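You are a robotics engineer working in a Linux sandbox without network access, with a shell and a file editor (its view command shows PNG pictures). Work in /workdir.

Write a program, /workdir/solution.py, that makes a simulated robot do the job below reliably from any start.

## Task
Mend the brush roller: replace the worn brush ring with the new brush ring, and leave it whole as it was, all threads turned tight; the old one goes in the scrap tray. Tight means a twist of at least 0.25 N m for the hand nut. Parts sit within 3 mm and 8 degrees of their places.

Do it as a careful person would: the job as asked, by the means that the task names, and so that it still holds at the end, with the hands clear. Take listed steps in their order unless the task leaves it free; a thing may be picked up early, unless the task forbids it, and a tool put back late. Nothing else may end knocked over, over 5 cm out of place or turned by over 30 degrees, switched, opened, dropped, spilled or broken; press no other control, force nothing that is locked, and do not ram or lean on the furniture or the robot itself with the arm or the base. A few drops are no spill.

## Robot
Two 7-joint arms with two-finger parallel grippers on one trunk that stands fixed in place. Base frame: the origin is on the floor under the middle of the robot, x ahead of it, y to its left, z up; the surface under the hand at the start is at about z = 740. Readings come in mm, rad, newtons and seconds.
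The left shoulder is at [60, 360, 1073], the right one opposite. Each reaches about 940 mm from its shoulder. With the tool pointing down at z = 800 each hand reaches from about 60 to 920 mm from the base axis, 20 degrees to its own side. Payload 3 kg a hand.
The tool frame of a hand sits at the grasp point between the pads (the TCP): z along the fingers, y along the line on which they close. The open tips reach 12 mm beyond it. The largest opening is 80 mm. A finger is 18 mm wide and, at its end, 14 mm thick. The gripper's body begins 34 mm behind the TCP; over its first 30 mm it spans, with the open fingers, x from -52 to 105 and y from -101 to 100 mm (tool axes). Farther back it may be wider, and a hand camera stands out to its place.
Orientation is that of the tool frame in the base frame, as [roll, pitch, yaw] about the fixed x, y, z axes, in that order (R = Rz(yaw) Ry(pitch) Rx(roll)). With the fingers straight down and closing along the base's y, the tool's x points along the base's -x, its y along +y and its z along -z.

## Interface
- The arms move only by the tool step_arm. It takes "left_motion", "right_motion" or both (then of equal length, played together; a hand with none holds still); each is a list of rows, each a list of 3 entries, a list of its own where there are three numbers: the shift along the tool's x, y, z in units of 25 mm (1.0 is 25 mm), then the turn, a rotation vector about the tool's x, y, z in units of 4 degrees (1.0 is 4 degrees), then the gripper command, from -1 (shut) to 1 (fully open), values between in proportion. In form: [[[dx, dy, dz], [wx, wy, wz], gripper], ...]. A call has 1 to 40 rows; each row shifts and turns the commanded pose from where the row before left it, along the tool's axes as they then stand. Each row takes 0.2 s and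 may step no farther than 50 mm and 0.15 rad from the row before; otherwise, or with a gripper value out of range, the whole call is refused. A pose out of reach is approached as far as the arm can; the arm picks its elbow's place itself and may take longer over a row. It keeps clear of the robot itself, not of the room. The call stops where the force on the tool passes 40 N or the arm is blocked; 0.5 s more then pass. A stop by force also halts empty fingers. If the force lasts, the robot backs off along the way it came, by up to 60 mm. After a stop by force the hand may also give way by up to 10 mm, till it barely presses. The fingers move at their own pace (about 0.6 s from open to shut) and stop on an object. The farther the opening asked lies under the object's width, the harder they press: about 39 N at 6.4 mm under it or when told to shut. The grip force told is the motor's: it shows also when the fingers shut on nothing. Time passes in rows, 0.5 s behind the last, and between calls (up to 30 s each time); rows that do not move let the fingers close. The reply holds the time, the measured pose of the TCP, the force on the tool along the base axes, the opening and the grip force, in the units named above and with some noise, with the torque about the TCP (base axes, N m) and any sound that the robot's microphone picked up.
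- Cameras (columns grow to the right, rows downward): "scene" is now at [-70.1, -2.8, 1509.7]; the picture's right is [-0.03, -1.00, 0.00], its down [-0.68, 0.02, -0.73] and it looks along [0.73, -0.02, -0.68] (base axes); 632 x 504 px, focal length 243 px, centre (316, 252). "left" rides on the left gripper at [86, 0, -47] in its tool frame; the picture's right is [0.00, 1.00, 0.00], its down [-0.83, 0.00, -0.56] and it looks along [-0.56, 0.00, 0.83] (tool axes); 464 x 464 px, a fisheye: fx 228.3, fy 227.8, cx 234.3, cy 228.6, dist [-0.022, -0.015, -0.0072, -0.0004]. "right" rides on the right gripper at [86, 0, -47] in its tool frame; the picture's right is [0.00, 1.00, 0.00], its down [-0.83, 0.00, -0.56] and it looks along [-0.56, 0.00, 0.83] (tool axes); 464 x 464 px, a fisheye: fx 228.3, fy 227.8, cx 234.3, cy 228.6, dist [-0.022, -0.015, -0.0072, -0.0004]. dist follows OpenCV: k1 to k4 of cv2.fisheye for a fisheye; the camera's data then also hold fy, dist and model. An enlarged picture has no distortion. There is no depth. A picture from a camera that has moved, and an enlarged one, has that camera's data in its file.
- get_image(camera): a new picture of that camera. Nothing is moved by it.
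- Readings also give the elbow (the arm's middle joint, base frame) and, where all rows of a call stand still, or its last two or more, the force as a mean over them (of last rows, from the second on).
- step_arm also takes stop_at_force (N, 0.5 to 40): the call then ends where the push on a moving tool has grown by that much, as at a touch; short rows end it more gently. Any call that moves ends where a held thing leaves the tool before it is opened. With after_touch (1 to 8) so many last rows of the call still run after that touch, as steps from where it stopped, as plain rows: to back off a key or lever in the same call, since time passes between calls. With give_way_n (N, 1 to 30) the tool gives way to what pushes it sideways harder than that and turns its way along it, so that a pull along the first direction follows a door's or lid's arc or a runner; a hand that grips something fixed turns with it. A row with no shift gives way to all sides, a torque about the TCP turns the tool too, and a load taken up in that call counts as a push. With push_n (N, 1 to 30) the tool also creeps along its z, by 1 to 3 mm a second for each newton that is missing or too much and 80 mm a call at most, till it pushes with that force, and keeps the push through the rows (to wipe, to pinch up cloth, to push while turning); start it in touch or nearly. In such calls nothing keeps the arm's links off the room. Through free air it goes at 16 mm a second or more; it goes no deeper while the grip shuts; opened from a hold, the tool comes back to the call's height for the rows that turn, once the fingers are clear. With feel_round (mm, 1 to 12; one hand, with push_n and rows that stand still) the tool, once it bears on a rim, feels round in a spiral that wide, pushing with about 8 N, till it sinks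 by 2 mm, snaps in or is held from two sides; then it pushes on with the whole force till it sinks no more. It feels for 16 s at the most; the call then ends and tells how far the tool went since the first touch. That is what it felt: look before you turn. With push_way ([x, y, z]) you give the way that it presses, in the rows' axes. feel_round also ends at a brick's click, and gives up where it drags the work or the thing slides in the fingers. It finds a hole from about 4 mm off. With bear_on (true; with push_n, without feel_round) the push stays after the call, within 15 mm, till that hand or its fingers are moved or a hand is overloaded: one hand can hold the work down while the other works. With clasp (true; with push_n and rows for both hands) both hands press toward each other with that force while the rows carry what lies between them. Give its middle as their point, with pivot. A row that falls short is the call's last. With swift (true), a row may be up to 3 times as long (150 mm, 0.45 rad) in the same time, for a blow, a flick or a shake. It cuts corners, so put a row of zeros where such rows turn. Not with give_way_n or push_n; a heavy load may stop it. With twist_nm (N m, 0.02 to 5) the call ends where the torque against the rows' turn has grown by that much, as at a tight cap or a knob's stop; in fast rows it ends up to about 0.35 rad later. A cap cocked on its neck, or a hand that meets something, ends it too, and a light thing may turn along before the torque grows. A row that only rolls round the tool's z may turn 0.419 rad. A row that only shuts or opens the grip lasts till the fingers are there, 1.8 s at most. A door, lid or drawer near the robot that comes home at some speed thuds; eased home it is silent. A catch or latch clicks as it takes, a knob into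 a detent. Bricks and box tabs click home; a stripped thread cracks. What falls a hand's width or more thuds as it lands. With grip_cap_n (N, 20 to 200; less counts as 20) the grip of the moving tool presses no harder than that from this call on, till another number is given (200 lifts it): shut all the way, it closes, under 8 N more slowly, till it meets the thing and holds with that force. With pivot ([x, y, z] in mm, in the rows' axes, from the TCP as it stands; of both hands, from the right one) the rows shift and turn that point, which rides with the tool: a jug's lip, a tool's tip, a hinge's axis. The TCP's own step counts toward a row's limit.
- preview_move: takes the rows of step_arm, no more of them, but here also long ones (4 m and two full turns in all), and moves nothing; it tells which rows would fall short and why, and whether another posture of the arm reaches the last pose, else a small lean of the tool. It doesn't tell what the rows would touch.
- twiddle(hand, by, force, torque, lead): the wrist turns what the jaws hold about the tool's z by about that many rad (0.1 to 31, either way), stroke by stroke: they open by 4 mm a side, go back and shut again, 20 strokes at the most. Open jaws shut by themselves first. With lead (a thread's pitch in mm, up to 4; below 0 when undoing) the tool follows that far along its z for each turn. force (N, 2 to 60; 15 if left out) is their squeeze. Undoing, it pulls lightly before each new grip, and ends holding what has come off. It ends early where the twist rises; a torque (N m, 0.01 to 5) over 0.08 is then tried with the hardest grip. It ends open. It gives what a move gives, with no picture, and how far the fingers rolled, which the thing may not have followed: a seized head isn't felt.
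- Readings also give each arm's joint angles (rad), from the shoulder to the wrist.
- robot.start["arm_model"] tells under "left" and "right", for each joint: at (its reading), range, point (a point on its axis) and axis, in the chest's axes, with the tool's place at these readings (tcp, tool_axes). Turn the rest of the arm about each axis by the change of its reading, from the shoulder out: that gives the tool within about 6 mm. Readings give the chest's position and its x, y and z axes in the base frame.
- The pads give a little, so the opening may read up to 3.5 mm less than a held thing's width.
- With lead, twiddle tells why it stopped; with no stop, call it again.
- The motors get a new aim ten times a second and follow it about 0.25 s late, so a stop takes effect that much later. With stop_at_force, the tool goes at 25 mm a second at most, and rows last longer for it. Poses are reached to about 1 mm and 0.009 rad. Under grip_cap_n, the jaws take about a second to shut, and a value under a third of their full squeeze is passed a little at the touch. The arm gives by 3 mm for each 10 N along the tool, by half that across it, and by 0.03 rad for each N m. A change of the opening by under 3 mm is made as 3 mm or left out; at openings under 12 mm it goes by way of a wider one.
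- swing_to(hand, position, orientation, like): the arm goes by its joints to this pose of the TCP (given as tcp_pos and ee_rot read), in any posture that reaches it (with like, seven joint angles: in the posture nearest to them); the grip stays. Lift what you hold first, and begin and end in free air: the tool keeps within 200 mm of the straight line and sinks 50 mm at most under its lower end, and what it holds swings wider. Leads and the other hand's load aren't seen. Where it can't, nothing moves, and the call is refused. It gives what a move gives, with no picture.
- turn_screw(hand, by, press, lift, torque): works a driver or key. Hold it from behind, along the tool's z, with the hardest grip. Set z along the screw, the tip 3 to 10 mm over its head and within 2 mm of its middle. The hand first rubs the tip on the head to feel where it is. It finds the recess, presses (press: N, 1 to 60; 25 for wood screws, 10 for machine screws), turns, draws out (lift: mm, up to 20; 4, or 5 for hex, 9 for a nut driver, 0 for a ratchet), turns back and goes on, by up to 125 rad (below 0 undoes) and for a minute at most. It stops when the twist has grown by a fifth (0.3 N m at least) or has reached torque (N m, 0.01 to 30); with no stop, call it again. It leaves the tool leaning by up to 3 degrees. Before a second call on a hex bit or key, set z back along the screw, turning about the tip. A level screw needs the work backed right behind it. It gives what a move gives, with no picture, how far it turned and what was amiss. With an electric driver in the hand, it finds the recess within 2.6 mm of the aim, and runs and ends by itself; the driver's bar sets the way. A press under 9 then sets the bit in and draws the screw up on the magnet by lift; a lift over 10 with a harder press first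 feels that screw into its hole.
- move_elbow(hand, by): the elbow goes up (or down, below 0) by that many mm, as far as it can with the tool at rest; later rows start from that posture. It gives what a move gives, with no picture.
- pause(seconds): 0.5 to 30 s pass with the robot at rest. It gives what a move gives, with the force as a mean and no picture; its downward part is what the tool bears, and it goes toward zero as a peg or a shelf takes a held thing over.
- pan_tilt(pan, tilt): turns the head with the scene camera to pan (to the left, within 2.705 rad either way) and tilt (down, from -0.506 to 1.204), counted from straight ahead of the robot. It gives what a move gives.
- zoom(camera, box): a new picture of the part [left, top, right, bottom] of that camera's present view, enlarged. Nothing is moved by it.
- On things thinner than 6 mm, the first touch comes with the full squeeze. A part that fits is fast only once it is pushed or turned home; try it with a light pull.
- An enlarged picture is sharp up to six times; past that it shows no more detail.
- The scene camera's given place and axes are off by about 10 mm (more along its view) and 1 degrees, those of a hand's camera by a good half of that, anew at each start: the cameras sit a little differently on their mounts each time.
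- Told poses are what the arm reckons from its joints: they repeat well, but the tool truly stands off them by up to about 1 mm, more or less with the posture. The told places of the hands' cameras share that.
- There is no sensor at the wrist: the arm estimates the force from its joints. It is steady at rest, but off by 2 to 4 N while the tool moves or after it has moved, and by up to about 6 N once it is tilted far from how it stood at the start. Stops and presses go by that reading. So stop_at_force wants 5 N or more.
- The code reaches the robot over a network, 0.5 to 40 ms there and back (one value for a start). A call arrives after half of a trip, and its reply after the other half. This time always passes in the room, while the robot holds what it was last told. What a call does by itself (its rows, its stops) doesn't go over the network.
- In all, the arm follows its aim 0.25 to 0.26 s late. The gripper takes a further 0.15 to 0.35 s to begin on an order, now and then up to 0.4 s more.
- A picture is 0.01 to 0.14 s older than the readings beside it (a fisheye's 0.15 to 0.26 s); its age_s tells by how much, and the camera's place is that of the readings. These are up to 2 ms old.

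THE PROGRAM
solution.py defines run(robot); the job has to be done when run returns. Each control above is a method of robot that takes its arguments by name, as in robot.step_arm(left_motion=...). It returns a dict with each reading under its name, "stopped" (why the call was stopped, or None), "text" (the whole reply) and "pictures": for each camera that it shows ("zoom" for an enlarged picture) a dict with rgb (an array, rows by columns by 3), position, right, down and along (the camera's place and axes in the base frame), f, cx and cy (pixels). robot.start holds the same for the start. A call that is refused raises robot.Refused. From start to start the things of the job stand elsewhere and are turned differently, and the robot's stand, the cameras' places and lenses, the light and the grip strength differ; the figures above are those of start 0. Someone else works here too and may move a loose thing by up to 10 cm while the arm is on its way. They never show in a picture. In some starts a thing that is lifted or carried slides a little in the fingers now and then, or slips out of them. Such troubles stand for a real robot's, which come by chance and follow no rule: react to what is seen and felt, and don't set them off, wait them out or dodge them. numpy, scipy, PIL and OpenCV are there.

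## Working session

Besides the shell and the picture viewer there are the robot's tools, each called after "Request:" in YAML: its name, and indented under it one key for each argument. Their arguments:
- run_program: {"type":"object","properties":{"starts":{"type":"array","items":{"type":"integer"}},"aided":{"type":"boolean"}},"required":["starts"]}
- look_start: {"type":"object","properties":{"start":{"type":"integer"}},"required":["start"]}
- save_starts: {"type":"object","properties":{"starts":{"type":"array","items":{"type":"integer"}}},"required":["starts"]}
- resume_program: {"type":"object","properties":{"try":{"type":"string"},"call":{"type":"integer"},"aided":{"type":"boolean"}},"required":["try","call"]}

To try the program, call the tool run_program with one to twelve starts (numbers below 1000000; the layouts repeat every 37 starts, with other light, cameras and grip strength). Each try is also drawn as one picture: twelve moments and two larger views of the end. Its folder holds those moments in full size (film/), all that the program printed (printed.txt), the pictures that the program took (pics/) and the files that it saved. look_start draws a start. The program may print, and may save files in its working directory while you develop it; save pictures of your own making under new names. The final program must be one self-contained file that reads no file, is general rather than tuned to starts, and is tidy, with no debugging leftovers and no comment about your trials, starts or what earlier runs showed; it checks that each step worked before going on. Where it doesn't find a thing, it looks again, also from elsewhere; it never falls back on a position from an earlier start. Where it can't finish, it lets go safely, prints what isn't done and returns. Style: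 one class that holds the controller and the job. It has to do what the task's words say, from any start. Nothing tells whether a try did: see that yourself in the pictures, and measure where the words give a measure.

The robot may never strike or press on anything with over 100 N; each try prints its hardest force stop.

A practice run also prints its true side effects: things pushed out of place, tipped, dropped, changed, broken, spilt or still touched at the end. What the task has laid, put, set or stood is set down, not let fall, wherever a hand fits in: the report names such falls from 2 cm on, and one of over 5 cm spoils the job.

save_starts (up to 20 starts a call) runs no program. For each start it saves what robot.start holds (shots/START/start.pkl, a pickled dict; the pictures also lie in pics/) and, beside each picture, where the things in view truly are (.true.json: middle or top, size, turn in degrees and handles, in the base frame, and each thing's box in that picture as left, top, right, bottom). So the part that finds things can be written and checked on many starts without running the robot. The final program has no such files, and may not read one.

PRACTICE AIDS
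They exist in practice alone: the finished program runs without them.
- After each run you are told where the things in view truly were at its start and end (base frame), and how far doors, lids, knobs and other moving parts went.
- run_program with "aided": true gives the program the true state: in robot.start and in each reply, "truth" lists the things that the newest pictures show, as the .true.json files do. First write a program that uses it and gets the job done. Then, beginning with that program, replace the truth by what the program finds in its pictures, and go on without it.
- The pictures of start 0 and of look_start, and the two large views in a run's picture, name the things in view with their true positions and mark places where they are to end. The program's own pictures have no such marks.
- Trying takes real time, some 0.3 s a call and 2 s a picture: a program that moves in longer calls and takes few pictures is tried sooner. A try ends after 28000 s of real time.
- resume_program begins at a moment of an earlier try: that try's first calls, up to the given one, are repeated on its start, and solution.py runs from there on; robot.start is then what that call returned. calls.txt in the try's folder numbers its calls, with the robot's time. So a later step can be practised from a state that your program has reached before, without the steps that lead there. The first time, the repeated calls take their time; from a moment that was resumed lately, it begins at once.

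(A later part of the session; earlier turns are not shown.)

```bash
cd /workdir && sed -n 460,900p dev/job.py
```

```text
    def snap(self, camera):
        return self.view(camera, self.robot.get_image(camera=camera)["pictures"][camera])

    def close_up(self, hand, middle, radius):
        """An enlarged picture of the level disc round a point, by a hand's camera."""
        position, axes = self.measured_pose(hand)
        shift, turn = self.mount[hand]
        lens = dict(self.robot.start["pictures"][hand], position=position + axes @ shift)
        lens["right"], lens["down"], lens["along"] = (axes @ turn).T
        rim = [middle + spin(angle)[:, 0] * radius for angle in range(0, 360, 30)]
        pixels = self.project(self.view(hand, lens), np.array(rim))
        centre = (pixels.max(axis=0) + pixels.min(axis=0)) / 2
        size = lens["rgb"].shape[0]
        half = np.clip(np.ptp(pixels, axis=0).max() / 2, size / 12, size / 3)
        centre = np.clip(centre, half + 1, size - half - 1)
        box = [int(round(edge)) for edge in np.r_[centre - half, centre + half]]
        return self.view(hand, self.robot.zoom(camera=hand, box=box)["pictures"]["zoom"])

    def project(self, view, points):
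        picture = view.picture
        ray = (points - view.origin) @ view.axes
        off_axis = np.maximum(np.linalg.norm(ray[..., :2], axis=-1), 1e-9)
        if picture.get("model") == "fisheye":
            angle = np.arctan2(off_axis, ray[..., 2])
            bent = angle * (1 + sum(k * angle ** (2 * i + 2) for i, k in enumerate(picture["dist"])))
            scale = np.where(angle < 1.1, bent / off_axis, 1e3)
        else:
            scale = 1 / np.maximum(ray[..., 2], 1e-3)
        focal = [picture["f"], picture.get("fy", picture["f"])]
        return ray[..., :2] * scale[..., None] * focal + [picture["cx"], picture["cy"]]

    @staticmethod
    def cast(view, points, middle):
        """Where a camera sees points on the level plane through a point, counted from that point."""
        rays = points - view.origin
        return (view.origin + rays * (middle[2] - view.origin[2]) / rays[..., 2:] - middle)[..., :2]

    def rectify(self, view, middle, half, step):
        """The log colours of a level square round a point (NaN out of view)."""
        pixels = np.clip(self.project(view, square(middle, half, step)) - 0.5, -10, 1e4).astype(np.float32)
        blur = max(0.6, 0.5 * step * view.picture["f"] / np.linalg.norm(middle - view.origin))
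        image = cv2.GaussianBlur(view.picture["rgb"].astype(np.float32), (0, 0), blur)
        return cv2.remap(np.log(image + 8), pixels, None, cv2.INTER_LINEAR,
                         borderValue=(np.nan,) * 3)

    def learn_wood(self, view, middle):
        """Notes the bench's tint in this camera; all colours are judged against it."""
        plane = self.rectify(view, np.r_[middle[:2], self.bench], 300, CELL).reshape(-1, 3)
        tint = (plane - plane[:, 1:2])[:, [0, 2]]
        self.wood[view.camera] = np.median(tint[(tint[:, 0] > 0.05) & (tint[:, 1] < -0.12)], axis=0)

    def colours(self, view, middle, half, step):
        """Masks of each colour over a level square."""
        plane = self.rectify(view, middle, half, step)
        red, blue = ((plane - plane[..., 1:2])[..., [0, 2]] - self.wood[view.camera]).transpose(2, 0, 1)
        wood, brown = np.hypot(red, blue) < 0.085, (red > -0.15) & (red < 0.3) & (abs(blue) < 0.25)
        shade = np.median(plane[wood, 1]) if wood.any() else 0.0
        return {"wood": wood,
                "brown": brown,
                "dark": brown & (plane[..., 1] < shade - 0.45),
                "red": (red > 0.45) & (blue > -0.02),
                "orange": (red > 0.18) & (blue < -0.08) & (blue > -red - 0.35),
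                "yellow": (blue < -0.35) & (abs(red) < 0.3),
                "brass": (blue < -0.2) & (red > -0.3),
                "green": (red < -0.4) & (blue < 0.3),
                "grey": (red > -0.36) & (red < -0.06) & (blue > 0.1)}

    def colour_share(self, view, middle, half, step, colour, band):
        """For each place of a part's top, the share of a band round it that has the colour."""
        inner, outer, depth = band
        radius = apart(square(np.zeros(3), outer, step), np.zeros(2))
        kernel = ((radius >= inner) & (radius <= outer)).astype(np.float32)
        mask = self.colours(view, middle - up(depth), half, step)[colour].astype(np.float32)
        return cv2.filter2D(mask, -1, kernel / kernel.sum(), borderType=cv2.BORDER_CONSTANT)

    def edges(self, view, middle, half, step):
        """Edge directions over a level square as doubled angles, evened out in contrast."""
        plane = self.rectify(view, middle, half, step)
        dx, dy = (np.nan_to_num(d) for d in np.gradient(cv2.GaussianBlur(plane, (0, 0), 1), axis=(0, 1)))
        energy = (dx * dx + dy * dy).sum(axis=2)
        norm = 0.5 * energy + cv2.GaussianBlur(energy, (0, 0), 3) + 1e-4
        return np.dstack([(dy * dy - dx * dx).sum(axis=2), -2 * (dx * dy).sum(axis=2)]) / norm[..., None]

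    @staticmethod
    def doubled(tangents):
        return np.column_stack([tangents[:, 0] ** 2 - tangents[:, 1] ** 2,
                                2 * tangents[:, 0] * tangents[:, 1]])

    @staticmethod
    def peak(score, middle, step):
        index = np.unravel_index(np.argmax(score), score.shape)
        return middle + np.r_[(np.array(index) - len(score) // 2) * step, 0], float(score[index])

    def match(self, view, name, middle, reach, step):
        """The best match of a part's outline and colour within reach of a point."""
        kind = KINDS[name]
        half, span = reach + kind.radius + 4, int(kind.radius / step) + 3
        fields = {depth: self.edges(view, middle - up(depth), half, step)
                  for depth in {line[2] for line in kind.outline}}
        grid = square(middle, half, step)
        weight = (apart(grid, middle) <= reach) * 1.0
        for known, place in self.lying.items():
            weight *= known == name or apart(grid, place.top) > 30
        if kind.colour:
            share = self.colour_share(view, middle, half, step, kind.colour, kind.band)
            weight *= np.clip(share / 0.4, 0, 1)
        best = Place(middle)
        for yaw in np.arange(0, kind.period or 1, 6.0):
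            turn, score = spin(yaw)[:2, :2], 0
            for points, tangents, depth in kind.outline:
                kernel = np.zeros((2 * span + 1, 2 * span + 1, 2), np.float32)
                cells = np.round(points @ turn.T / step).astype(int) + span
                np.add.at(kernel, tuple(cells.T), self.doubled(tangents @ turn.T) / len(points))
                score += sum(cv2.filter2D(fields[depth][..., i], -1, kernel[..., i]) for i in (0, 1))
            top, value = self.peak(score * weight / len(kind.outline), middle, step)
            if value > best.score:
                best = Place(top, yaw, score=value)
        return best

    def refine(self, view, name, place, free="xyw"):
        """Fits a part's outline closely; free names what may change: x, y, z, w (yaw), t (tilt)."""
        kind = KINDS[name]
        chosen = [i for i, key in enumerate("xyzwtt") if key in free and (key != "w" or kind.period)]
        start = np.r_[place.top, place.yaw, place.tilt]
        unit = np.array([1.0, 1.0, 3.0, 3.0, 3.0, 3.0])
        for step in (0.5, 0.25):
            middle = start[:3].copy()
            fields = {depth: self.edges(view, middle - up(depth), kind.radius + 8, step)
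                      for depth in {line[2] for line in kind.outline}}

            def misfit(change):
                pose = start.copy()
                pose[chosen] += change * unit[chosen]
                turn = rotation(np.radians([pose[4], pose[5], 0])) @ spin(pose[3])
                total = 0.0
                for points, tangents, depth in kind.outline:
                    line = points @ turn[:, :2].T - depth * turn[:, 2] + pose[:3]
                    cells = self.cast(view, line, middle - up(depth)) / step + len(fields[depth]) // 2
                    found = cv2.remap(fields[depth], cells[None, :, ::-1].astype(np.float32), None,
                                      cv2.INTER_LINEAR)[0]
                    total += (found * self.doubled(tangents @ turn[:2, :2].T)).sum(axis=1).mean()
                return -total / len(kind.outline)

            simplex = np.vstack([np.zeros(len(chosen)), step * np.eye(len(chosen))])
            fit = minimize(misfit, simplex[0], method="Nelder-Mead",
                           options={"initial_simplex": simplex, "xatol": 0.02, "fatol": 1e-3})
            start[chosen] += fit.x * unit[chosen]
        return Place(start[:3], wrap(start[3], kind.period), start[4:], -fit.fun)

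    def sight(self, hand, name, top, reach=12, free="xyw"):
        """Looks for a part near a point with a hand's camera; None if it is not there."""
        if reach > 30:
            view = self.close_up(hand, top, KINDS[name].radius + reach)
            top, reach = self.match(view, name, top, reach, 1.0).top, 10
        view = self.close_up(hand, top, KINDS[name].radius + reach + 4)
        rough = self.match(view, name, top, reach, 0.6)
        place = self.refine(view, name, rough, free)
        return place if min(rough.score, place.score) > 0.25 else None

    def fit_solid(self, views, name, middle):
        """The pose in which a part's shape best covers its colours in several views."""
        kind, half = KINDS[name], 110
        rim = np.array([spin(angle)[:, 0] for angle in range(0, 360, 15)])
        cylinders = [np.vstack([radius * rim + up(depth - kind.height / 2) for depth in (upper, lower)])
                     for radius, upper, lower, _ in kind.solid]
        evidence = []
        for view in views:
            masks = self.colours(view, middle, half, 1.0)
            evidence.append(np.array([0.0 * masks["wood"]] + [2.0 * masks[c[3]] - 1 for c in kind.solid]))

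        def cover(pose):
            axes, found = tool_axes(*pose[3:]), []
            for view, maps in zip(views, evidence):
                labels = np.zeros(maps.shape[1:], np.uint8)
                eye = (view.origin - pose[:3]) @ axes[:, 2]
                for index in np.argsort([-abs(eye - points[:, 2].mean()) for points in cylinders]):
                    cells = self.cast(view, cylinders[index] @ axes.T + pose[:3], middle) + half
                    hull = cv2.convexHull((16 * cells[:, ::-1]).astype(np.int32))
                    cv2.fillConvexPoly(labels, hull, int(index) + 1, shift=4)
                covered = np.nonzero(labels)
                found.append(maps[(labels[covered], *covered)])
            return np.concatenate(found)

        bounds = [(middle[0] - 45, middle[0] + 45), (middle[1] - 45, middle[1] + 45),
                  (self.bench + kind.height / 2 - 2, self.bench + 60), (-270, 270), (0, 180)]
        pose = differential_evolution(lambda pose: -cover(pose).sum(), bounds, strategy="rand1bin",
                                      popsize=12, maxiter=70, recombination=0.9, polish=False, seed=0).x
        top = pose[:3] - tool_axes(*pose[3:])[:, 2] * kind.height / 2
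        return Place(top, 0.0, -pose[4] * spin(pose[3])[:2, 1], cover(pose).mean())

    def look_down_on(self, point, height):
        """Brings a hand's camera over a point, the working hand's if it can; gives the hand."""
        for hand in (self.worker, other(self.worker)):
            for heading in (130, 90, 200, 270, 330):
                stance = Stance(hand, np.r_[point[:2], self.bench + height], -heading * SIDE[hand], 35.0)
                if self.can_take(stance):
                    self.use(hand)
                    self.travel(stance)
                    return hand
        return self.look_down_on(point, TRAVEL) if height < TRAVEL else None

    def look_round(self, hand, top, radius):
        """Close-ups of the surroundings of a point from as many sides as a hand can get to."""
        views = []
        for heading, lean, height in VIEWPOINTS:
            stance = Stance(hand, top + up(height), -heading * SIDE[hand], lean)
            if self.can_take(stance, room=15):
                with suppress(Trouble):
                    self.travel(stance)
                    views.append(self.close_up(hand, top, radius))
        return views

    def calibrate(self, hand, name, top):
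        """Finds how a hand's camera sits from several views of one part; gives the part's top."""
        views = self.look_round(hand, top, KINDS[name].radius + 24)
        height = top[2]
        for reach in (22, 4):
            rays = []
            for view in views:
                view = self.view(hand, view.picture)
                place = self.refine(view, name, self.match(view, name, top, reach, 0.6), "xyzw")
                if place.score > 0.25:
                    rays.append((view.picture, (place.top - view.origin) @ view.axes))

            if len(rays) < 3:
                break

            def misfit(values):
                self.mount_error[hand] = values[:6] * [1, 1, 1, 0.01, 0.01, 0.01]
                errors = [values[:3] / 15, values[3:6] / 2.5, [(values[8] - height) / 8]]
                for picture, ray in rays:
                    view = self.view(hand, picture)
                    seen = (values[6:] - view.origin) @ view.axes
                    errors.append(seen[:2] - ray[:2] * seen[2] / ray[2])
                return np.concatenate(errors)

            fit = least_squares(misfit, np.r_[np.zeros(6), top], loss="soft_l1", f_scale=0.6)
            errors = misfit(fit.x)[7:]
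            top = fit.x[6:]
        if len(rays) < 3 or np.median(np.abs(errors)) > 0.8:
            self.mount_error[hand] = np.zeros(6)
            return None
        self.calibrated.add(hand)
        return top

    # ------------------------------------------------------------------ the bench as a whole

    def find_roller(self, view, middle):
        """The nut's top: a red knob over two green rings."""
        score = self.colour_share(view, middle + up(NUT_TOP), 800, CELL, "red", (0, 16, 4))
        toward = np.r_[(view.origin - middle)[:2], 0]
        for height in (45, 133):
            front = middle + up(height) + 45 * toward / np.linalg.norm(toward)
            score = score * self.colour_share(view, front, 800, CELL, "green", (0, 14, 0))
        top, value = self.peak(score, middle + up(NUT_TOP), CELL)
        return Place(top, score=value) if value > 0.1 else None

    def find_ring(self, view, middle, roller):
        """The new ring: green bristles round a pale hub, away from the roller."""
        middle = middle + up(RING_HEIGHT)
        score = (self.colour_share(view, middle, 800, CELL, "green", (28, 44, 16))
                 * self.colour_share(view, middle, 800, CELL, "grey", (0, 22, 2))
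                 * (0.3 + self.colour_share(view, middle, 800, CELL, "wood", (62, 76, 20))))
        score[apart(square(middle, 800, CELL), roller) < 85] = 0
        top, value = self.peak(score, middle, CELL)
        return Place(top, score=value) if value > 0.2 else None

    def find_tray(self, view, middle, half):
        """The scrap tray: a yellow box with bare bench round it; its top is its floor."""
        middle = np.r_[middle[:2], self.bench + TRAY[2] * 0.6]
        masks = self.colours(view, middle, half, CELL)
        evidence = masks["yellow"].astype(np.float32) - masks["wood"]
        grid = square(np.zeros(3), 136, CELL)[..., :2]
        best = None
        for yaw in range(0, 180, 6):
            beyond = (np.abs(grid @ spin(yaw)[:2, :2]) - np.array(TRAY[:2]) / 2).max(axis=2)
            kernel = ((beyond < 0) / np.sum(beyond < 0)
                      - ((beyond > 0) & (beyond < 25)) / np.sum(beyond < 0)).astype(np.float32)
            score = cv2.filter2D(evidence, -1, kernel, borderType=cv2.BORDER_CONSTANT)
            inside = cv2.filter2D(masks["yellow"].astype(np.float32), -1, np.maximum(kernel, 0))
            top, value = self.peak(score * (inside > 0.3), middle, CELL)
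            if value > (best.score if best else 0.5):
                best = Place(np.r_[top[:2], self.bench + TRAY_FLOOR], yaw, score=value)
        return best

    def hidden(self, view, grid, margin):
        """Which points of a level grid lie at or behind the roller, the tray or a known part."""
        hidden = np.zeros(grid.shape[:2], bool)
        obstacles = self.obstacles()
        for x, y, radius, top in obstacles[:len(obstacles) - len(self.clutter)]:
            for z in np.r_[np.arange(self.bench, top, 20), top]:
                stretch = (view.origin[2] - grid[0, 0, 2]) / (view.origin[2] - z)
                shadow = view.origin[:2] + stretch * ([x, y] - view.origin[:2])
                hidden |= apart(grid, shadow) < stretch * radius + margin
        return hidden

    def map_bench(self, view):
        """Notes the bare parts of the bench, and everything else on it as clutter."""
        middle = np.r_[self.shaft.top[:2], self.bench]
        grid = square(middle, 800, CELL)
        bare = cv2.medianBlur(self.colours(view, middle, 800, CELL)["wood"].astype(np.uint8), 5)
        known = self.hidden(view, grid, 24) | (apart(grid, self.tray.top) < 110)
        room = cv2.distanceTransform(bare, cv2.DIST_L2, 5) * CELL
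        self.bare = np.dstack([grid[..., :2], room])[::5, ::5].reshape(-1, 3)
        standing = (bare == 0) & ~known
        heights = np.zeros(bare.shape)
        for height in range(15, 256, 15):
            heights[standing] = height
            standing &= ~self.colours(view, middle + up(height), 800, CELL)["wood"]
        heights = cv2.dilate(heights, np.ones((4, 4)))[::4, ::4]
        cells = grid[::4, ::4, :2][heights > 0]
        clutter = np.column_stack([cells, np.full(len(cells), 10), self.bench + heights[heights > 0]])
        self.clutter = clutter[cells[:, 0] > middle[0] - 280]

    def survey(self):
        """Finds roller, new ring and tray with the head's camera; gives the view that shows them."""
        middle = np.array([700.0, 0.0, self.bench])
        for pan, tilt in ((None, None), (0.0, 0.8), (0.4, 0.75), (-0.4, 0.75), (0.0, 0.6)):
            if pan is not None:
                for hand in SIDE:
                    self.retire(hand)
                self.robot.pan_tilt(pan=pan, tilt=tilt)
            view = self.snap("scene")
            self.learn_wood(view, middle)
            self.shaft = self.find_roller(view, middle)
            self.tray = self.find_tray(view, middle, 800)
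            ring = self.shaft and self.find_ring(view, middle, self.shaft.top)
            if ring and self.tray:
                self.lying["new ring"] = ring
                return view
        raise Trouble("roller, new ring and scrap tray were not all found")

    def get_bearings(self):
        """Surveys the bench, chooses the working hand and measures the roller with its camera."""
        scene = self.survey()
        self.map_bench(scene)
        for hand in SIDE:
            self.learn_wood(self.view(hand, self.robot.start["pictures"][hand]), self.aim[hand][0])
        self.worker = "left" if self.shaft.top[1] > 0 else "right"
        hand = self.look_down_on(self.shaft.top, TRAVEL + 40)
        place = hand and self.sight(hand, "hand nut", self.shaft.top, 80)
        self.use(self.worker)
        top = place and self.calibrate(self.worker, "hand nut", place.top)
        if top is None:
            self.retire(self.worker)
            raise Trouble("the hand nut is not seen clearly on the roller")
        shift = np.r_[(top - self.shaft.top)[:2], top[2] - NUT_TOP - self.bench]
        self.bench += shift[2]
        self.scene_shift += shift
        self.shaft = Place(np.r_[top[:2], self.bench + STUD_TOP])
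        self.tray = self.tray._replace(top=self.tray.top + shift)
        self.lying["new ring"] = Place(self.lying["new ring"].top + shift)
        self.map_bench(self.view("scene", scene.picture))

    # ------------------------------------------------------------------ finding parts

    def use(self, hand):
        """Clears the other hand out of the way."""
        self.retire(other(hand))

    def seat(self, name):
        """Where a part's top is in the whole roller."""
        above = STACK[:STACK.index("worn ring" if name == "new ring" else name)]
        return np.r_[self.shaft.top[:2], self.bench + NUT_TOP - sum(KINDS[n].height for n in above)]

    @staticmethod
    def plain_heading(hand, lean):
        return -SIDE[hand] * (90.0 if lean > 25 else 180.0)

    @staticmethod
    def headings(hand, first):
        """The headings that the wrist allows, those whole sixths of a turn from the first foremost."""
        turns = sorted(range(-330, 331, 15), key=lambda turn: (turn % 60 != 0, abs(turn)))
        return [first + turn for turn in turns if 75 <= -SIDE[hand] * (first + turn) <= 400]

    def over_shaft(self, name, height=TRAVEL):
        hand, lean = self.worker, KINDS[name].lean
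        point = np.r_[self.shaft.top[:2], self.bench + height]
        return Stance(hand, point, self.plain_heading(hand, lean), lean)

    def is_at_seat(self, name, top):
        """A part that catches on the way down does so well over its seat; the nut by its thread."""
        return abs(top[2] - self.seat(name)[2]) < (4.5 if name == "hand nut" else 8)

    def find_on_shaft(self, name):
        """Looks for a part on the shaft, at its seat or caught higher up; None if it is not there."""
        hand, seat = self.worker, self.seat(name)
        self.use(hand)
        self.travel(self.over_shaft(name))
        best, enough = None, 0.35 if name == "spacer" else 0.55     # the shaft hides the spacer's bore
        for height in np.arange(seat[2], self.bench + STUD_TOP + KINDS[name].height, 9):
            place = self.sight(hand, name, np.r_[seat[:2], height], 6, "xyzwt" if height > seat[2] else "xyzw")
            if place and place.score > (best.score if best else enough):
                best = place
                if self.is_at_seat(name, place.top):
                    return place._replace(top=np.r_[place.top[:2], seat[2]])
        return best

    def is_seated(self, name):
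        place = self.find_on_shaft(name)
        return place is not None and self.is_at_seat(name, place.top)

    def inspect(self, name, hand, heading, lean):
        """Hovers over where a loose part should lie and finds it there."""
        top = self.lying[name].top
        self.use(hand)
        if hand not in self.calibrated and self.calibrate(hand, name, top) is None:
            self.lose(name, top, f"is not seen clearly by the {hand} hand")
        self.travel(Stance(hand, top + up(75), heading, lean))
        place = self.sight(hand, name, top) or self.sight(hand, name, top, 40)
        if place is None or place.score < 0.45:
            self.lose(name, top, "is not where it lay")
        self.lying[name] = place
        return place

    def check_neighbours(self, point):
        """Looks whether the parts round a point still lie where they did."""
        hand = self.look_down_on(point, TRAVEL)
        for name, place in list(self.lying.items()):
            if hand and apart(place.top, point) < 260 and not self.sight(hand, name, place.top):
                self.lost[name.removeprefix(UPTURNED)] = self.lying.pop(name).top

    def candidates(self, hand, name, middle):
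        """Points within a hand's view at which a lost part may lie."""
        kind = KINDS[name]
        middle = np.r_[middle[:2], self.bench + kind.height]
        view = self.close_up(hand, middle, 200)
        places = [self.match(view, side, middle, 150, 1.0) for side in self.sides(name)]
        points = [place.top for place in sorted(places, key=lambda p: -p.score) if place.score > 0.3]
        middle = middle - up(kind.height / 2)
        grid = square(middle, 170, 2.0)
        mask = self.colours(view, middle, 170, 2.0)[max(kind.solid)[3]] & ~self.hidden(view, grid, 4)
        share = cv2.blur(mask.astype(np.float32), (int(kind.radius),) * 2)
        bare = self.bare[self.bare[:, 2] > 0]
        for _ in range(4):
            point, value = self.peak(share, middle, 2.0)
            share[apart(grid, point) < 60] = 0
            if value > 0.2 and apart(bare, point).min() < 15 + 60 * (apart(point, self.shaft.top) < 200):
                points.append(point)
        return points
```

```bash
cd /workdir && sed -n 900,1352p dev/job.py
```

```text
    @staticmethod
    def sides(name):
        return [side for side in (name, UPTURNED + name) if side in KINDS]

    def best_side(self, name, fit):
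        """Which side of a part is up, by the better of two fits; gives that side and its place."""
        fits = [(side, fit(side)) for side in self.sides(name)]
        return max((pair for pair in fits if pair[1]), key=lambda pair: pair[1].score,
                   default=(name, Place(None)))

    def examine(self, name, point):
        """Looks closely at what may be a lost part and notes how it lies; False if it is not that."""
        kind = KINDS[name]
        top = np.r_[point[:2], self.bench + kind.height]
        hand = self.look_down_on(top, 130)
        if hand is None:
            return False
        side, place = self.best_side(name, lambda side: self.sight(hand, side, top, 30, "xyzwt"))
        if place.score > 0.55 and np.linalg.norm(place.tilt) < 6:
            level = place.top[2] if place.top[2] > top[2] + 5 and hand in self.calibrated else top[2]
            self.lying[side] = Place(np.r_[place.top[:2], level], place.yaw)
            return True
        views = self.look_round(hand, top + up(20), kind.radius + 60)
        solid = self.fit_solid(views[::len(views) // 4 + 1], name, top) if len(views) > 1 else None
        if solid is None or solid.score < 0.4:
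            return False
        angle = np.linalg.norm(solid.tilt)
        axis = rotation(np.radians([*solid.tilt, 0]))[:, 2]
        side, place = name, solid
        if angle > 105:
            side = self.sides(name)[-1]
            place = solid._replace(top=solid.top - kind.height * axis, tilt=solid.tilt * (1 - 180 / angle))
        if np.linalg.norm(place.tilt) < 35:
            view = min(views, key=lambda view: apart(view.origin, place.top))
            closer = self.best_side(name, lambda side: max(
                (self.refine(view, side, place._replace(yaw=yaw), "xyzwt") for yaw in range(0, 60, 15)),
                key=lambda fit: fit.score))
            side, place = closer if closer[1].score > 0.5 else (side, place)
        self.lying[side] = place
        return True

    def search(self, name, near):
        """Looks for a part on the bench from one place after another, ever farther from a point."""
        tried = []
        lookouts = square(near, 540, 180).reshape(-1, 3)
        for lookout in sorted(lookouts, key=lambda point: apart(point, near)):
            on_bench = apart(self.bare[self.bare[:, 2] > 0], lookout).min() < 100
            hand = on_bench and self.look_down_on(lookout, TRAVEL)
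            for point in self.candidates(hand, name, lookout) if hand else ():
                if all(apart(point, earlier) > 25 for earlier in tried):
                    tried.append(point)
                    if self.examine(name, point):
                        return
        raise Trouble(f"the {name} is nowhere to be seen")

    # ------------------------------------------------------------------ handling parts

    def downward_grips(self, name, place, hands=SIDE, leans=LEANS):
        """The ways to take a level part from above, the plainest first."""
        for room in (12, 2):
            for lean in [KINDS[name].lean] if KINDS[name].offset else leans:
                for hand in sorted(hands, key=lambda hand: -SIDE[hand] * place.top[1]):
                    plain = self.plain_heading(hand, lean)
                    for heading in self.headings(hand, plain + wrap(place.yaw - plain, 60)):
                        if self.fits(hand, name, place.top, heading, lean, room=room):
                            yield hand, heading, lean

    def enter_bore(self, goal, kind):
        """Lowers one finger into a part's bore, probing round for it, and the other past its rim."""
        aside = tool_pose(goal)[1][:, 1] * ((self.gap(goal.hand) + FINGER) / 2 - kind.offset)
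        points = square(goal.point + aside, 2, 1).reshape(-1, 3)
        self.travel(raised(goal, 60))
        for point in sorted(points, key=lambda point: apart(point, goal.point + aside)):
            probe = goal._replace(point=point)
            if not self.move(raised(probe, kind.bite + 4), STEADY, TOUCH) or self.move(probe, 1.0, 6):
                return

    def grasp(self, name, place, hand, heading, lean, tilt=0.0):
        """Comes down on a part and shuts the jaws on it."""
        goal = self.grip_stance(hand, name, place.top, heading, lean, tilt)
        self.set_jaws(hand, self.open_for(name))
        if KINDS[name].offset:
            self.enter_bore(goal, KINDS[name])
        else:
            self.travel(raised(goal, 60))
            self.move(goal, STEADY, TOUCH)
        if self.stance(hand).point[2] < goal.point[2] + 5:
            self.set_jaws(hand, 0)
            if abs(self.gap(hand) - KINDS[name].width) < 4:
                self.held[hand] = Hold(name, lean - tilt, place.yaw - heading)
                self.lying.pop(name, None)
                return
            self.set_jaws(hand, self.open_for(name))
        self.rise(hand, goal.point[2] + 60)
        self.lying.pop(name, None)
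        self.check_neighbours(place.top)
        self.lose(name, place.top, "was missed by the jaws")

    def pick_up(self, name, hands=SIDE, leans=LEANS):
        """Takes a level part from above; gives the hand that holds it."""
        for _ in range(3):
            grip = next(self.downward_grips(name, self.lying[name], hands, leans), None)
            if grip is None:
                break
            place = self.inspect(name, *grip)
            closer = next(self.downward_grips(name, place, [grip[0]], leans), None)
            if closer:
                self.grasp(name, place, *closer)
                return grip[0]
        raise Trouble(f"the {name} is out of reach")

    def release(self, hand):
        self.set_jaws(hand, self.open_for(self.held.pop(hand).name))

    def set_down(self, top, hand, heading, lean):
        """Carries the held part until its top is at a point and lets go; False if that is taken."""
        name = self.held[hand].name
        goal = self.grip_stance(hand, name, top, heading, lean)
        self.travel(raised(goal, 50))
        if self.move(raised(goal, 10), STEADY, TOUCH):
            self.move(raised(goal, -4), SLOW, TOUCH)
        landed = self.stance(hand).point[2] < goal.point[2] + 12
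        if landed:
            self.release(hand)
            self.lying[name] = Place(top)
        self.rise(hand, goal.point[2] + 75)
        if landed:
            self.inspect(name, hand, heading, lean)
        return landed

    def park(self, hand):
        """Lays the held part upright on the bench, where and how it is best taken up again."""
        name, slant, yaw = self.held[hand]
        kind, lean = KINDS[name], float(np.clip(slant, -25, max(55, KINDS[name].lean)))
        if apart(self.stance(hand).point, self.shaft.top) < 15:
            self.rise(hand, self.bench + STUD_TOP + kind.height + 3, STEADY, 20)
        plain = self.plain_heading(hand, lean)
        heading = plain + wrap(self.shaft.yaw - yaw - plain, kind.period)
        if name == "worn ring":
            later, near = self.tray_grip(), (self.tray.top + [400, 0, 0]) / 2
        else:
            later, near = (self.worker, *self.over_shaft(name)[2:]), self.shaft.top - [150, 0, 0]
        for grips in ([later], []):
            for spot in self.free_spots(name, near):
                if all(self.fits(grip[0], name, spot, *grip[1:]) for grip in [(hand, heading, lean)] + grips):
                    if self.set_down(spot, hand, heading, lean):
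                        return
                    self.bare[apart(self.bare, spot) < kind.radius + 70, 2] = 1
                    raise Trouble(f"something is in the way where the {name} was to go")
        raise Trouble(f"there is no room to lay the {name}")

    def stand_up(self, name):
        """Takes a part that lies askew and lays it down level."""
        place, kind = self.lying[name], KINDS[name]
        angle, toward = np.linalg.norm(place.tilt), np.degrees(np.arctan2(place.tilt[0], -place.tilt[1]))
        slants = [kind.lean] if kind.offset else sorted(range(-30, 81 if kind.radius < 30 else 61, 10), key=abs)
        for room, slant, hand, sign in product((12, 2), slants, (self.worker, other(self.worker)), (1, -1)):
            heading = -245 * SIDE[hand] + wrap(toward + 90 - 90 * sign + 245 * SIDE[hand], 360)
            grip = (heading, sign * angle + slant, sign * angle)
            if -40 < grip[1] < 75 and self.fits(hand, name, place.top, *grip, room):
                self.use(hand)
                self.grasp(name, place, hand, *grip)
                return self.park(hand)
        if angle > 25:
            raise Trouble(f"the {name} lies where it cannot be gripped")
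        self.lying[name] = Place(place.top, place.yaw)
        self.park(self.pick_up(name))

    def meeting(self, giver, taken):
        """The stances in which a hand offers its part with a level axis and the other takes it."""
        given, slant, _ = self.held[giver]
        taker, end = other(giver), np.array([0, SIDE[giver] * KINDS[taken].height / 2, 0])
        spots = list(islice(self.free_spots(taken, np.array([480.0, 0.0])), 0, 80, 4))
        heading, tilt = (-270 * SIDE[giver], -90) if slant > 25 else (-90 * SIDE[giver], 90)
        for height, spot in product((150, 200, TRAVEL), spots):
            middle = np.r_[spot[:2], self.bench + height]
            offer = self.grip_stance(giver, given, middle + end, heading, slant + tilt, tilt)
            take = self.grip_stance(taker, taken, middle - end, -90 * SIDE[taker], 90, 90)
            if all(self.can_take(drawn_back(stance, back)) for stance in (offer, take) for back in (0, 80)):
                return offer, take
        raise Trouble(f"there is no room to turn the {taken} over")

    def turn_over(self, given, taken):
        """Passes a part from one hand to the other, which lays it down the other way up."""
        giver = self.pick_up(given)
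        taker = other(giver)
        offer, take = self.meeting(giver, taken)
        self.travel(offer)
        self.set_jaws(taker, self.open_for(taken))
        self.travel(drawn_back(take, 80))
        if self.move(take, STEADY, TOUCH):
            self.set_jaws(taker, 0)
        keeper = taker if abs(self.gap(taker) - KINDS[taken].width) < 4 else giver
        if keeper == taker:
            self.release(giver)
            self.held[taker] = Hold(taken, 0.0, 0.0)
        else:
            self.set_jaws(taker, 80)
        leaver = self.stance(other(keeper))
        self.go(leaver._replace(point=leaver.point + [0, 90 * SIDE[leaver.hand], 0]), STEADY)
        self.retire(leaver.hand)
        self.park(keeper)

    def recover(self):
        """Empties the hands, finds what has gone astray and sets it the right way up."""
        for hand in list(self.held):
            self.park(hand)
        for _ in range(12):
            askew = [name for name, place in self.lying.items() if np.linalg.norm(place.tilt) > 6]
            upturned = [name for name in self.lying if name.startswith(UPTURNED)]
            if self.lost:
                name, near = next(iter(self.lost.items()))
                for hand in SIDE:
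                    self.rise(hand, min(self.stance(hand).point[2] + 30, self.bench + TRAVEL), STEADY, 15)
                    self.set_jaws(hand, 80)
                if name != self.topmost or apart(near, self.shaft.top) > 90 or not self.find_on_shaft(name):
                    self.search(name, near)
                del self.lost[name]
            elif askew:
                self.stand_up(askew[0])
            elif upturned:
                self.turn_over(upturned[0], upturned[0].removeprefix(UPTURNED))
            else:
                return
        raise Trouble("the parts on the bench cannot be put in order")

    def attempt(self, step, *arguments):
        """Repeats a step until it works; each step can begin from wherever its part is."""
        for left in reversed(range(TRIES)):
            try:
                self.recover()
                return step(*arguments)
            except Trouble as trouble:
                if not left:
                    raise
                print("trying again:", trouble)

    # ------------------------------------------------------------------ steps of the job

    def twiddle(self, until, **options):
        """Turns the nut stroke by stroke; True once the robot gives the awaited reason to stop."""
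        hand = self.worker
        for _ in range(4):
            self.reading = self.robot.twiddle(hand=hand, force=30, **options)
            self.aim[hand] = self.measured_pose(hand)
            self.opening[hand] = 0.0 if self.reading[hand + "_finger_force"] > 5 else self.gap(hand)
            if until in (self.reading["stopped"] or ""):
                return True
        return False

    def unscrew(self, place):
        hand, name = self.worker, "hand nut"
        if self.nut_axis is None:
            self.nut_axis = place.top[:2]
        heading = self.over_shaft(name).heading + wrap(place.yaw, 60)
        self.set_jaws(hand, self.open_for(name))
        self.go(self.grip_stance(hand, name, place.top, heading, 0), STEADY, TOUCH)
        if not self.twiddle("come off", by=-31, lead=-PITCH):
            raise Trouble("the hand nut does not come off")
        self.set_jaws(hand, 0)
        self.held[hand] = Hold(name, 0.0, 0.0)

    def work_on(self, name):
        self.topmost, self.stack = name, self.seat(name)[2] - self.bench

    def take_off(self, name):
        """Takes the topmost part off the shaft and lays it on the bench."""
        self.work_on(name)
        if name in self.lying:
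            return
        place = self.find_on_shaft(name)
        if place is None:
            self.lose(name, self.shaft.top, "is not seen on the roller")
        if name == "hand nut":
            self.unscrew(self.sight(self.worker, name, place.top) or place)
        else:
            self.grasp(name, place._replace(yaw=self.shaft.yaw), self.worker, *self.over_shaft(name)[2:])
        self.park(self.worker)

    def measure_shaft(self):
        self.use(self.worker)
        self.travel(self.over_shaft("shaft", STUD_TOP + 25))
        place = self.sight(self.worker, "shaft", self.shaft.top, 8)
        if place is None:
            raise Trouble("the shaft's tip is not seen")
        self.shaft = place

    def tray_grip(self):
        for grip in self.downward_grips("worn ring", Place(self.tray.top + up(RING_HEIGHT))):
            return grip
        raise Trouble("no hand reaches the scrap tray")

    def look_for_tray(self, hand, heading, lean):
        """Finds the tray anew with a hand's camera, or else with the head's."""
        behind = self.tray.top - 50 * spin(heading)[:, 0]
        stance = Stance(hand, np.r_[behind[:2], self.bench + TRAVEL], heading, lean)
        self.travel(stance if self.can_take(stance) else at_height(stance._replace(point=self.tray.top),
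                                                                   self.bench + TRAVEL))
        tray = self.find_tray(self.snap(hand), self.tray.top, 280)
        if tray is None:
            self.retire(hand)
            tray = self.find_tray(self.snap("scene"), self.tray.top, 400)
        if tray is None:
            raise Trouble("the scrap tray is not seen")
        self.tray = tray

    def scrap(self):
        """Lays the worn ring in the scrap tray."""
        name = "worn ring"
        hand, heading, lean = self.tray_grip()
        if not any(self.downward_grips(name, self.lying[name], [hand], [lean])):
            self.park(self.pick_up(name))
        self.pick_up(name, [hand], [lean])
        self.look_for_tray(hand, heading, lean)
        top = self.tray.top + up(RING_HEIGHT)
        heading = next((h for h in self.headings(hand, heading)
                        if self.fits(hand, name, top, h, lean, room=6)), None)
        if heading is None or not self.set_down(top, hand, heading, lean):
            raise Trouble("the worn ring does not go into the scrap tray")
        if not self.is_scrapped():
            raise Trouble("the worn ring is not in the scrap tray")

    def is_scrapped(self):
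        hand, heading, lean = self.tray_grip()
        top = self.lying["worn ring"].top
        self.use(hand)
        self.look_for_tray(hand, heading, lean)
        if not self.sight(hand, "worn ring", top):
            self.lose("worn ring", top, "is not where it lay")
        inside = (top - self.tray.top) @ spin(self.tray.yaw)
        return np.abs(inside[:2]).max() < min(TRAY[:2]) / 2 - 30

    def check_scrap(self):
        if not self.is_scrapped():
            self.scrap()

    def grip_heading(self, name):
        """A heading for taking a loose part so that it will fit the shaft; None if there is none."""
        kind, place = KINDS[name], self.lying[name]
        first = self.over_shaft(name).heading + wrap(place.yaw - self.shaft.yaw, kind.period)
        for turn in (0, 60, -60, 120) if kind.period else (0, 20, -20, 45, 70):
            heading = first - turn * SIDE[self.worker]
            if self.fits(self.worker, name, place.top, heading, kind.lean):
                return heading
        return None

    def take_up(self, name):
        """Takes a loose part in the grip with which it goes on the shaft."""
        hand, lean = self.worker, KINDS[name].lean
        for _ in range(4):
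            heading = self.grip_heading(name)
            if heading is None:
                self.park(self.pick_up(name))
                continue
            place = self.inspect(name, hand, heading, lean)
            heading = self.grip_heading(name)
            if heading is not None:
                return self.grasp(name, place, hand, heading, lean)
        raise Trouble(f"the {name} cannot be taken up")

    def line_up(self, name):
        """Brings the held part over the shaft's tip; gives the stance in which it will be seated."""
        hand, kind = self.worker, KINDS[name]
        self.travel(self.over_shaft(name))
        now = self.stance(hand)
        bite = self.grip_stance(hand, name, np.zeros(3), now.heading, now.lean).point
        place = self.sight(hand, name, now.point - bite, 10, "xyzwt")
        if place is None or np.linalg.norm(place.tilt) > 4:
            raise Trouble(f"the {name} has shifted in the fingers")
        position, axes = self.measured_pose(hand)
        offset = position + GRIP_AHEAD * axes[:, 2] - place.top
        turn = wrap(self.shaft.yaw - place.yaw, kind.period)
        seat = self.seat(name) if kind.lean else np.r_[self.nut_axis, self.seat(name)[2]]
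        goal = now._replace(point=seat + spin(turn) @ offset, heading=now.heading + turn)
        self.go(at_height(goal, self.bench + STUD_TOP + kind.height + 8))
        return goal

    def slide_on(self, name):
        """Lowers the held part down the shaft and lets go of it on its seat."""
        hand, tip = self.worker, self.bench + STUD_TOP + KINDS[name].height
        for _ in range(2):
            goal = self.line_up(name)
            entered = at_height(goal, max(tip - 36, goal.point[2] + 8))
            if self.move(entered, SLOW, TOUCH) and self.move(raised(goal, 8), STEADY, TOUCH):
                self.move(raised(goal, -7), SLOW, TOUCH)
            if self.stance(hand).point[2] < goal.point[2] + 7:
                return self.release(hand)
            self.rise(hand, tip + 3, STEADY, 20)
        raise Trouble(f"the {name} does not go down the shaft")

    def screw_on(self):
        """Sets the held nut on the stud and turns it until it is tight."""
        hand, goal = self.worker, self.line_up("hand nut")
        self.move(raised(goal, 5), SLOW, 6)
        if self.stance(hand).point[2] > goal.point[2] + 13:
            self.hold_still(hand, 3, push_n=8, feel_round=4)
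            self.aim[hand] = self.measured_pose(hand)
            self.check_hold(hand)
        if self.stance(hand).point[2] > goal.point[2] + 13:
            raise Trouble("the hand nut does not find the stud")
        del self.held[hand]
        if not self.twiddle("torque", by=31, lead=PITCH, torque=NUT_TORQUE):
            raise Trouble("the hand nut does not get tight")

    def put_on(self, name):
        """Takes a loose part and fits it in its place on the roller."""
        self.work_on(name)
        if name not in self.lying:
            if name != "hand nut" and self.is_seated(name):
                return
            self.take_off(name)
        self.take_up(name)
        if name == "hand nut":
            self.screw_on()
        else:
            self.slide_on(name)
        if not self.is_seated(name):
            raise Trouble(f"the {name} is not seen in its place")

    def let_go(self):
        """Leaves nothing in the hands and takes them out of the way."""
        for hand in list(self.held):
            with suppress(Trouble, self.robot.Refused):
                self.park(hand)
        for hand in SIDE:
            with suppress(Trouble, self.robot.Refused):
                if hand in self.held:
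                    self.move(at_height(self.stance(hand), self.bench + 8), STEADY, TOUCH)
                    self.release(hand)
            with suppress(Trouble, self.robot.Refused):
                self.set_jaws(hand, 80)
                self.retire(hand)

    def run(self):
        steps = [("find the roller, the new ring and the tray", self.get_bearings)]
        steps += [(f"take off the {name}", self.take_off, name) for name in STACK]
        steps += [("measure the shaft", self.measure_shaft), ("scrap the worn ring", self.scrap)]
        steps += [(f"put on the {name}", self.put_on, name) for name in ["new ring"] + STACK[-2::-1]]
        steps += [("check that the worn ring is still in the tray", self.check_scrap)]
        try:
            while steps:
                self.attempt(*steps[0][1:])
                steps.pop(0)
            print("done: the roller has its new ring and the worn one is in the scrap tray")
        except (Trouble, self.robot.Refused) as trouble:
            print(f"stopped, as {trouble}; not done:", ", ".join(step[0] for step in steps))
        finally:
            self.let_go()


def run(robot):
    BrushRollerJob(robot).run()
```

```bash
cd /workdir && cat dev/wrap.py dev/off.py dev/t_coarse.py dev/mk.sh dev/show.sh; ls runs | tail -30; ls shots | wc -l
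```

```text
# ---------------------------------------------------------------- dev logging (not in the final file)
import time, traceback, pickle
np.set_printoptions(precision=1, suppress=True)
_LOG = []
_print = print


def log(*a):
    _LOG.append(" ".join(str(x) for x in a))


def print(*a):
    log("PRINT", *a); _print(*a)


TN = {"top ring": "brush ring", "new ring": "brush ring", "worn ring": "worn brush ring", "shaft": "brush roller"}


class Proxy:
    def __init__(s, robot):
        s._r = robot; s.start = robot.start; s.Refused = robot.Refused; s.n = 0; s.truth = robot.start.get("truth"); s.clock = 0; s.pic = None

    def __getattr__(s, k):
        f = getattr(s._r, k)

        def call(**kw):
            r = f(**kw); s.n += 1
            s.clock = r.get("clock", s.clock)
            if r.get("truth"): s.truth = r["truth"]
            if "left the tool" in (r.get("stopped") or ""): log("   SLIP at", r["left_tcp_pos"], r["right_tcp_pos"], r["left_finger_gap"], r["right_finger_gap"])
            if "feel_round" in kw: log("   FEEL", [l for l in r["text"].split("\n") if "felt" in l or "feel" in l or "touch" in l], r["left_tcp_pos"], r["right_tcp_pos"])
            if r.get("stopped"): log(f"   [{s.n} t={s.clock:.0f}] {k} stopped: {r['stopped']}")
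            for line in r.get("text", "").split("\n"):
                if "sound" in line.lower() or "heard" in line.lower(): log(f"   [{s.n}] {line}")
            return r
        return call


def true_near(robot, name, top):
    best = None
    for t in robot.truth or []:
        if t["name"].startswith(TN.get(name.removeprefix(UPTURNED), name.removeprefix(UPTURNED))) and "centre" in t:
            c = np.array(t["centre"], float) + [0, 0, KINDS[name].height / 2]
            if best is None or np.linalg.norm(c - top) < np.linalg.norm(best[0] - top): best = (c, t.get("yaw"), t.get("tilt"))
    return best


def logged(name):
    f = getattr(BrushRollerJob, name)

    def g(self, *a, **k):
        t0 = time.process_time()
        log(f"[{self.robot.n} t={self.robot.clock:.0f}] {name}", *[x for x in a if not isinstance(x, (View, Place, list))])
        try:
            r = f(self, *a, **k)
        except Trouble as e:
            log(f"      {name} TROUBLE {e}"); raise
        if name in ("calibrate",) and r is not None: log("      ->", r, "mount", self.mount_error[a[0]] * [1, 1, 1, 57.3, 57.3, 57.3], "true", true_near(self.robot, a[1], r))
        if name == "sight":
            tr = true_near(self.robot, a[1], a[2] if r is None else r.top)
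            if r is None: log("      -> None; true", tr)
            else: log(f"      -> {r.top} yaw {r.yaw:.1f} tilt {r.tilt} score {r.score:.2f}", "" if tr is None else f"ERR {r.top - tr[0]} yawerr {wrap(r.yaw - (tr[1] or 0) - 90, KINDS[a[1]].period):.1f} truetilt {tr[2]}", f"cpu {time.process_time() - t0:.1f}")
        if name in ("meeting", "fit_solid", "examine", "candidates"): log("      ->", r, f"cpu {time.process_time() - t0:.1f}")
        if name == "look_for_tray": log("      ->", self.tray, [(t["top"], t["yaw"]) for t in self.robot.truth or [] if t["name"] == "scrap tray" and "top" in t])
        if name in ("search", "find_on_shaft", "examine"): log("      truth:", [(t["name"], t.get("centre"), t.get("tilt")) for t in self.robot.truth or [] if t["name"] == TN.get(a[0], a[0])])
        if name == "grasp": log("      gap", [self.gap(h) for h in SIDE])
        return r
    g.__name__ = name
    setattr(BrushRollerJob, name, g)


for _n in "calibrate sight grasp set_down take_off scrap put_on inspect measure_shaft survey search find_on_shaft unscrew screw_on slide_on line_up turn_over meeting stand_up fit_solid examine candidates park pick_up look_for_tray check_neighbours get_bearings".split():
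    if hasattr(BrushRollerJob, _n): logged(_n)


_move = BrushRollerJob.move


def move(self, goal, *a, **k):
    ok = _move(self, goal, *a, **k)
    if not ok and not self.reading["stopped"]:
        s = self.stance(goal.hand)
        log("   SHORT", goal, a, k, "at", s.point, round(s.heading, 1), round(s.lean, 1), "joints", self.reading[goal.hand + "_joint angles"], self.reading["text"].split("\n")[:2])
    return ok


BrushRollerJob.move = move
RESUME = None
_attempt = BrushRollerJob.attempt


def attempt(self, step, *a, **k):
    state = {x: y for x, y in self.__dict__.items() if x != "robot"}
    state["lying"] = {n: tuple(p) for n, p in self.lying.items()}
    for x in ("shaft", "tray"): state[x] = tuple(state[x] or ())
    state["reading"] = {x: y for x, y in self.reading.items() if x != "pictures"}
    if step.__name__ != "get_bearings":
        log(f"STATE {self.robot.n} {step.__name__} {a}")
        if not _SAVED: pickle.dump(self.robot.start, open("start.pkl", "wb")); _SAVED.append(1)
        pickle.dump(state, open(f"state_{self.robot.n}.pkl", "wb"))
    return _attempt(self, step, *a, **k)


_SAVED = []
BrushRollerJob.attempt = attempt
_seen = {}
_init = Trouble.__init__


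def _count(self, text):
    _init(self, text)
    _seen[text] = _seen.get(text, 0) + 1
    if _seen[text] > (1 if "nut is not seen in its place" in text else 3): raise KeyboardInterrupt(text)


Trouble.__init__ = _count


def resumed(p, run, n):
    p.start = pickle.load(open(f"/workdir/runs/{run}/start.pkl", "rb")); p.n = n
    j = BrushRollerJob(p)
    j.__dict__.update(pickle.load(open(f"/workdir/runs/{run}/state_{n}.pkl", "rb")))
    j.lying = {k: Place(*v) for k, v in j.lying.items()}; j.shaft = Place(*j.shaft); j.tray = Place(*j.tray)
    return j


def run(robot):
    p = Proxy(robot)
    try:
        if "experiment" in globals(): experiment(p)
        else: BrushRollerJob(p).run()
    except BaseException:
        print(traceback.format_exc()[-500:])
    print("END", p.n, "calls, clock", p.clock, "cpu", round(time.process_time()))
    open("log.txt", "w").write("\n".join(_LOG) + "\n")
"""offline helpers: job with logged mount errors + pictures of a run"""
import sys,re,json,glob,pickle,numpy as np,cv2
sys.path.insert(0,'dev')
from job import *
import job as J
from rect import load
np.set_printoptions(precision=2,suppress=True,linewidth=200)
class Fake:
    def __init__(s,st): s.start=st
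    def get_image(s,camera): return s.start
def open_run(run):
    s=int(run.split('start')[-1])%37
    st=pickle.load(open(f'shots/{s}/start.pkl','rb'))
    for c in ('left','right','scene'): st['pictures'][c]=load(f'{run}/pics/000_{c}.png')
    j=BrushRollerJob(Fake(st))
    t=open(run+'/log.txt').read(); tops={}
    for m in re.finditer(r'calibrate (\w+) .*\n(?:   \[.*\n)*      -> \[(.*?)\] mount \[(.*?)\]',t):
        j.mount_error[m[1]]=np.array(m[3].split(),float)/[1,1,1,57.3,57.3,57.3]; tops[m[1]]=np.array(m[2].split(),float)
    for h in SIDE: j.learn_wood(j.view(h,st['pictures'][h]),j.aim[h][0])
    return j,tops
def pic(j,run,n,hand): return j.view(hand,load(glob.glob(f'{run}/pics/{n:03d}_*.png')[0]))
import sys,time,pickle,numpy as np; sys.path.insert(0,'dev')
from job import *; from coarse import truth
np.set_printoptions(precision=1,suppress=True)
class Fake:
    def __init__(s,st): s.start=st
    def get_image(s,camera): return s.start
def mk(s):
    st=pickle.load(open(f'shots/{s}/start.pkl','rb')); return BrushRollerJob(Fake(st)),st
if __name__=='__main__':
  for s in range(37):
    j,st=mk(s); T=truth(s); t=time.time()
    v=j.snap('scene'); mid=np.array([700.,0,740]); j.learn_wood(v,mid)
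    a=j.find_roller(v,mid); tr=j.find_tray(v,mid,800); r=j.find_ring(v,mid,np.array(T['roller']))
    e=a.top[:2]-T['roller'][:2] if a else 0
    f=lambda p,k,e:(f"{p.top[:2]-T[k][:2]-e} {p.score:.2f}" if p else 'NONE')
    print(s,'roller',f(a,'roller',0),'ring',f(r,'ring',e),'tray',f(tr,'tray',e),round(wrap(tr.yaw-T['tray_yaw'],90)),f'{time.time()-t:.1f}s')
#!/bin/sh
cd /workdir && cat dev/job.py dev/wrap.py $1 > solution.py && python3 -c "import solution"
#!/bin/sh
# compact log
grep -v "truth:\|^STATE\|      gap\|\] pick_up\|\] inspect" $1/log.txt | sed 's/np.float64//g; s/array//g; s/step_arm stopped: stopped in //; s/the force on the tool changed by as much.*/touch/; s/\([0-9]\.[0-9]\)[0-9][0-9][0-9]*/\1/g; s/  */ /g' | cut -c1-${2:-200}
021_start0
022_start0
022_start1
023_start1
023_start4
023_start5
023_start6
024_start10
024_start7
024_start8
024_start9
025_start8
026_start10
027_start8
028_start9
029_start9
030_start9
031_start9
032_start9
033_start9
034_start9
035_start9
036_start1
036_start11
036_start12
036_start24
036_start3
036_start34
036_start5
036_start8
37
```

Request:
save_starts:
  starts: [1000,1001,1002,1003,1004,1005,1006,1007,1008,1009,1010,1011,1012,1013,1014,1015,1016,1017,1018,1019]

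```text
shots/1000: start.pkl, pics/000_scene.true.json, pics/000_right.true.json, pics/000_left.true.json
shots/1001: start.pkl, pics/000_scene.true.json, pics/000_right.true.json, pics/000_left.true.json
shots/1002: start.pkl, pics/000_scene.true.json, pics/000_right.true.json, pics/000_left.true.json
shots/1003: start.pkl, pics/000_scene.true.json, pics/000_right.true.json, pics/000_left.true.json
shots/1004: start.pkl, pics/000_scene.true.json, pics/000_right.true.json, pics/000_left.true.json
shots/1005: start.pkl, pics/000_scene.true.json, pics/000_right.true.json, pics/000_left.true.json
shots/1006: start.pkl, pics/000_scene.true.json, pics/000_right.true.json, pics/000_left.true.json
shots/1007: start.pkl, pics/000_scene.true.json, pics/000_right.true.json, pics/000_left.true.json
shots/1008: start.pkl, pics/000_scene.true.json, pics/000_right.true.json, pics/000_left.true.json
shots/1009: start.pkl, pics/000_scene.true.json, pics/000_right.true.json, pics/000_left.true.json
shots/1010: start.pkl, pics/000_scene.true.json, pics/000_right.true.json, pics/000_left.true.json
shots/1011: start.pkl, pics/000_scene.true.json, pics/000_right.true.json, pics/000_left.true.json
shots/1012: start.pkl, pics/000_scene.true.json, pics/000_right.true.json, pics/000_left.true.json
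shots/1013: start.pkl, pics/000_scene.true.json, pics/000_right.true.json, pics/000_left.true.json
shots/1014: start.pkl, pics/000_scene.true.json, pics/000_right.true.json, pics/000_left.true.json
shots/1015: start.pkl, pics/000_scene.true.json, pics/000_right.true.json, pics/000_left.true.json
shots/1016: start.pkl, pics/000_scene.true.json, pics/000_right.true.json, pics/000_left.true.json
shots/1017: start.pkl, pics/000_scene.true.json, pics/000_right.true.json, pics/000_left.true.json
shots/1018: start.pkl, pics/000_scene.true.json, pics/000_right.true.json, pics/000_left.true.json
shots/1019: start.pkl, pics/000_scene.true.json, pics/000_right.true.json, pics/000_left.true.json
```

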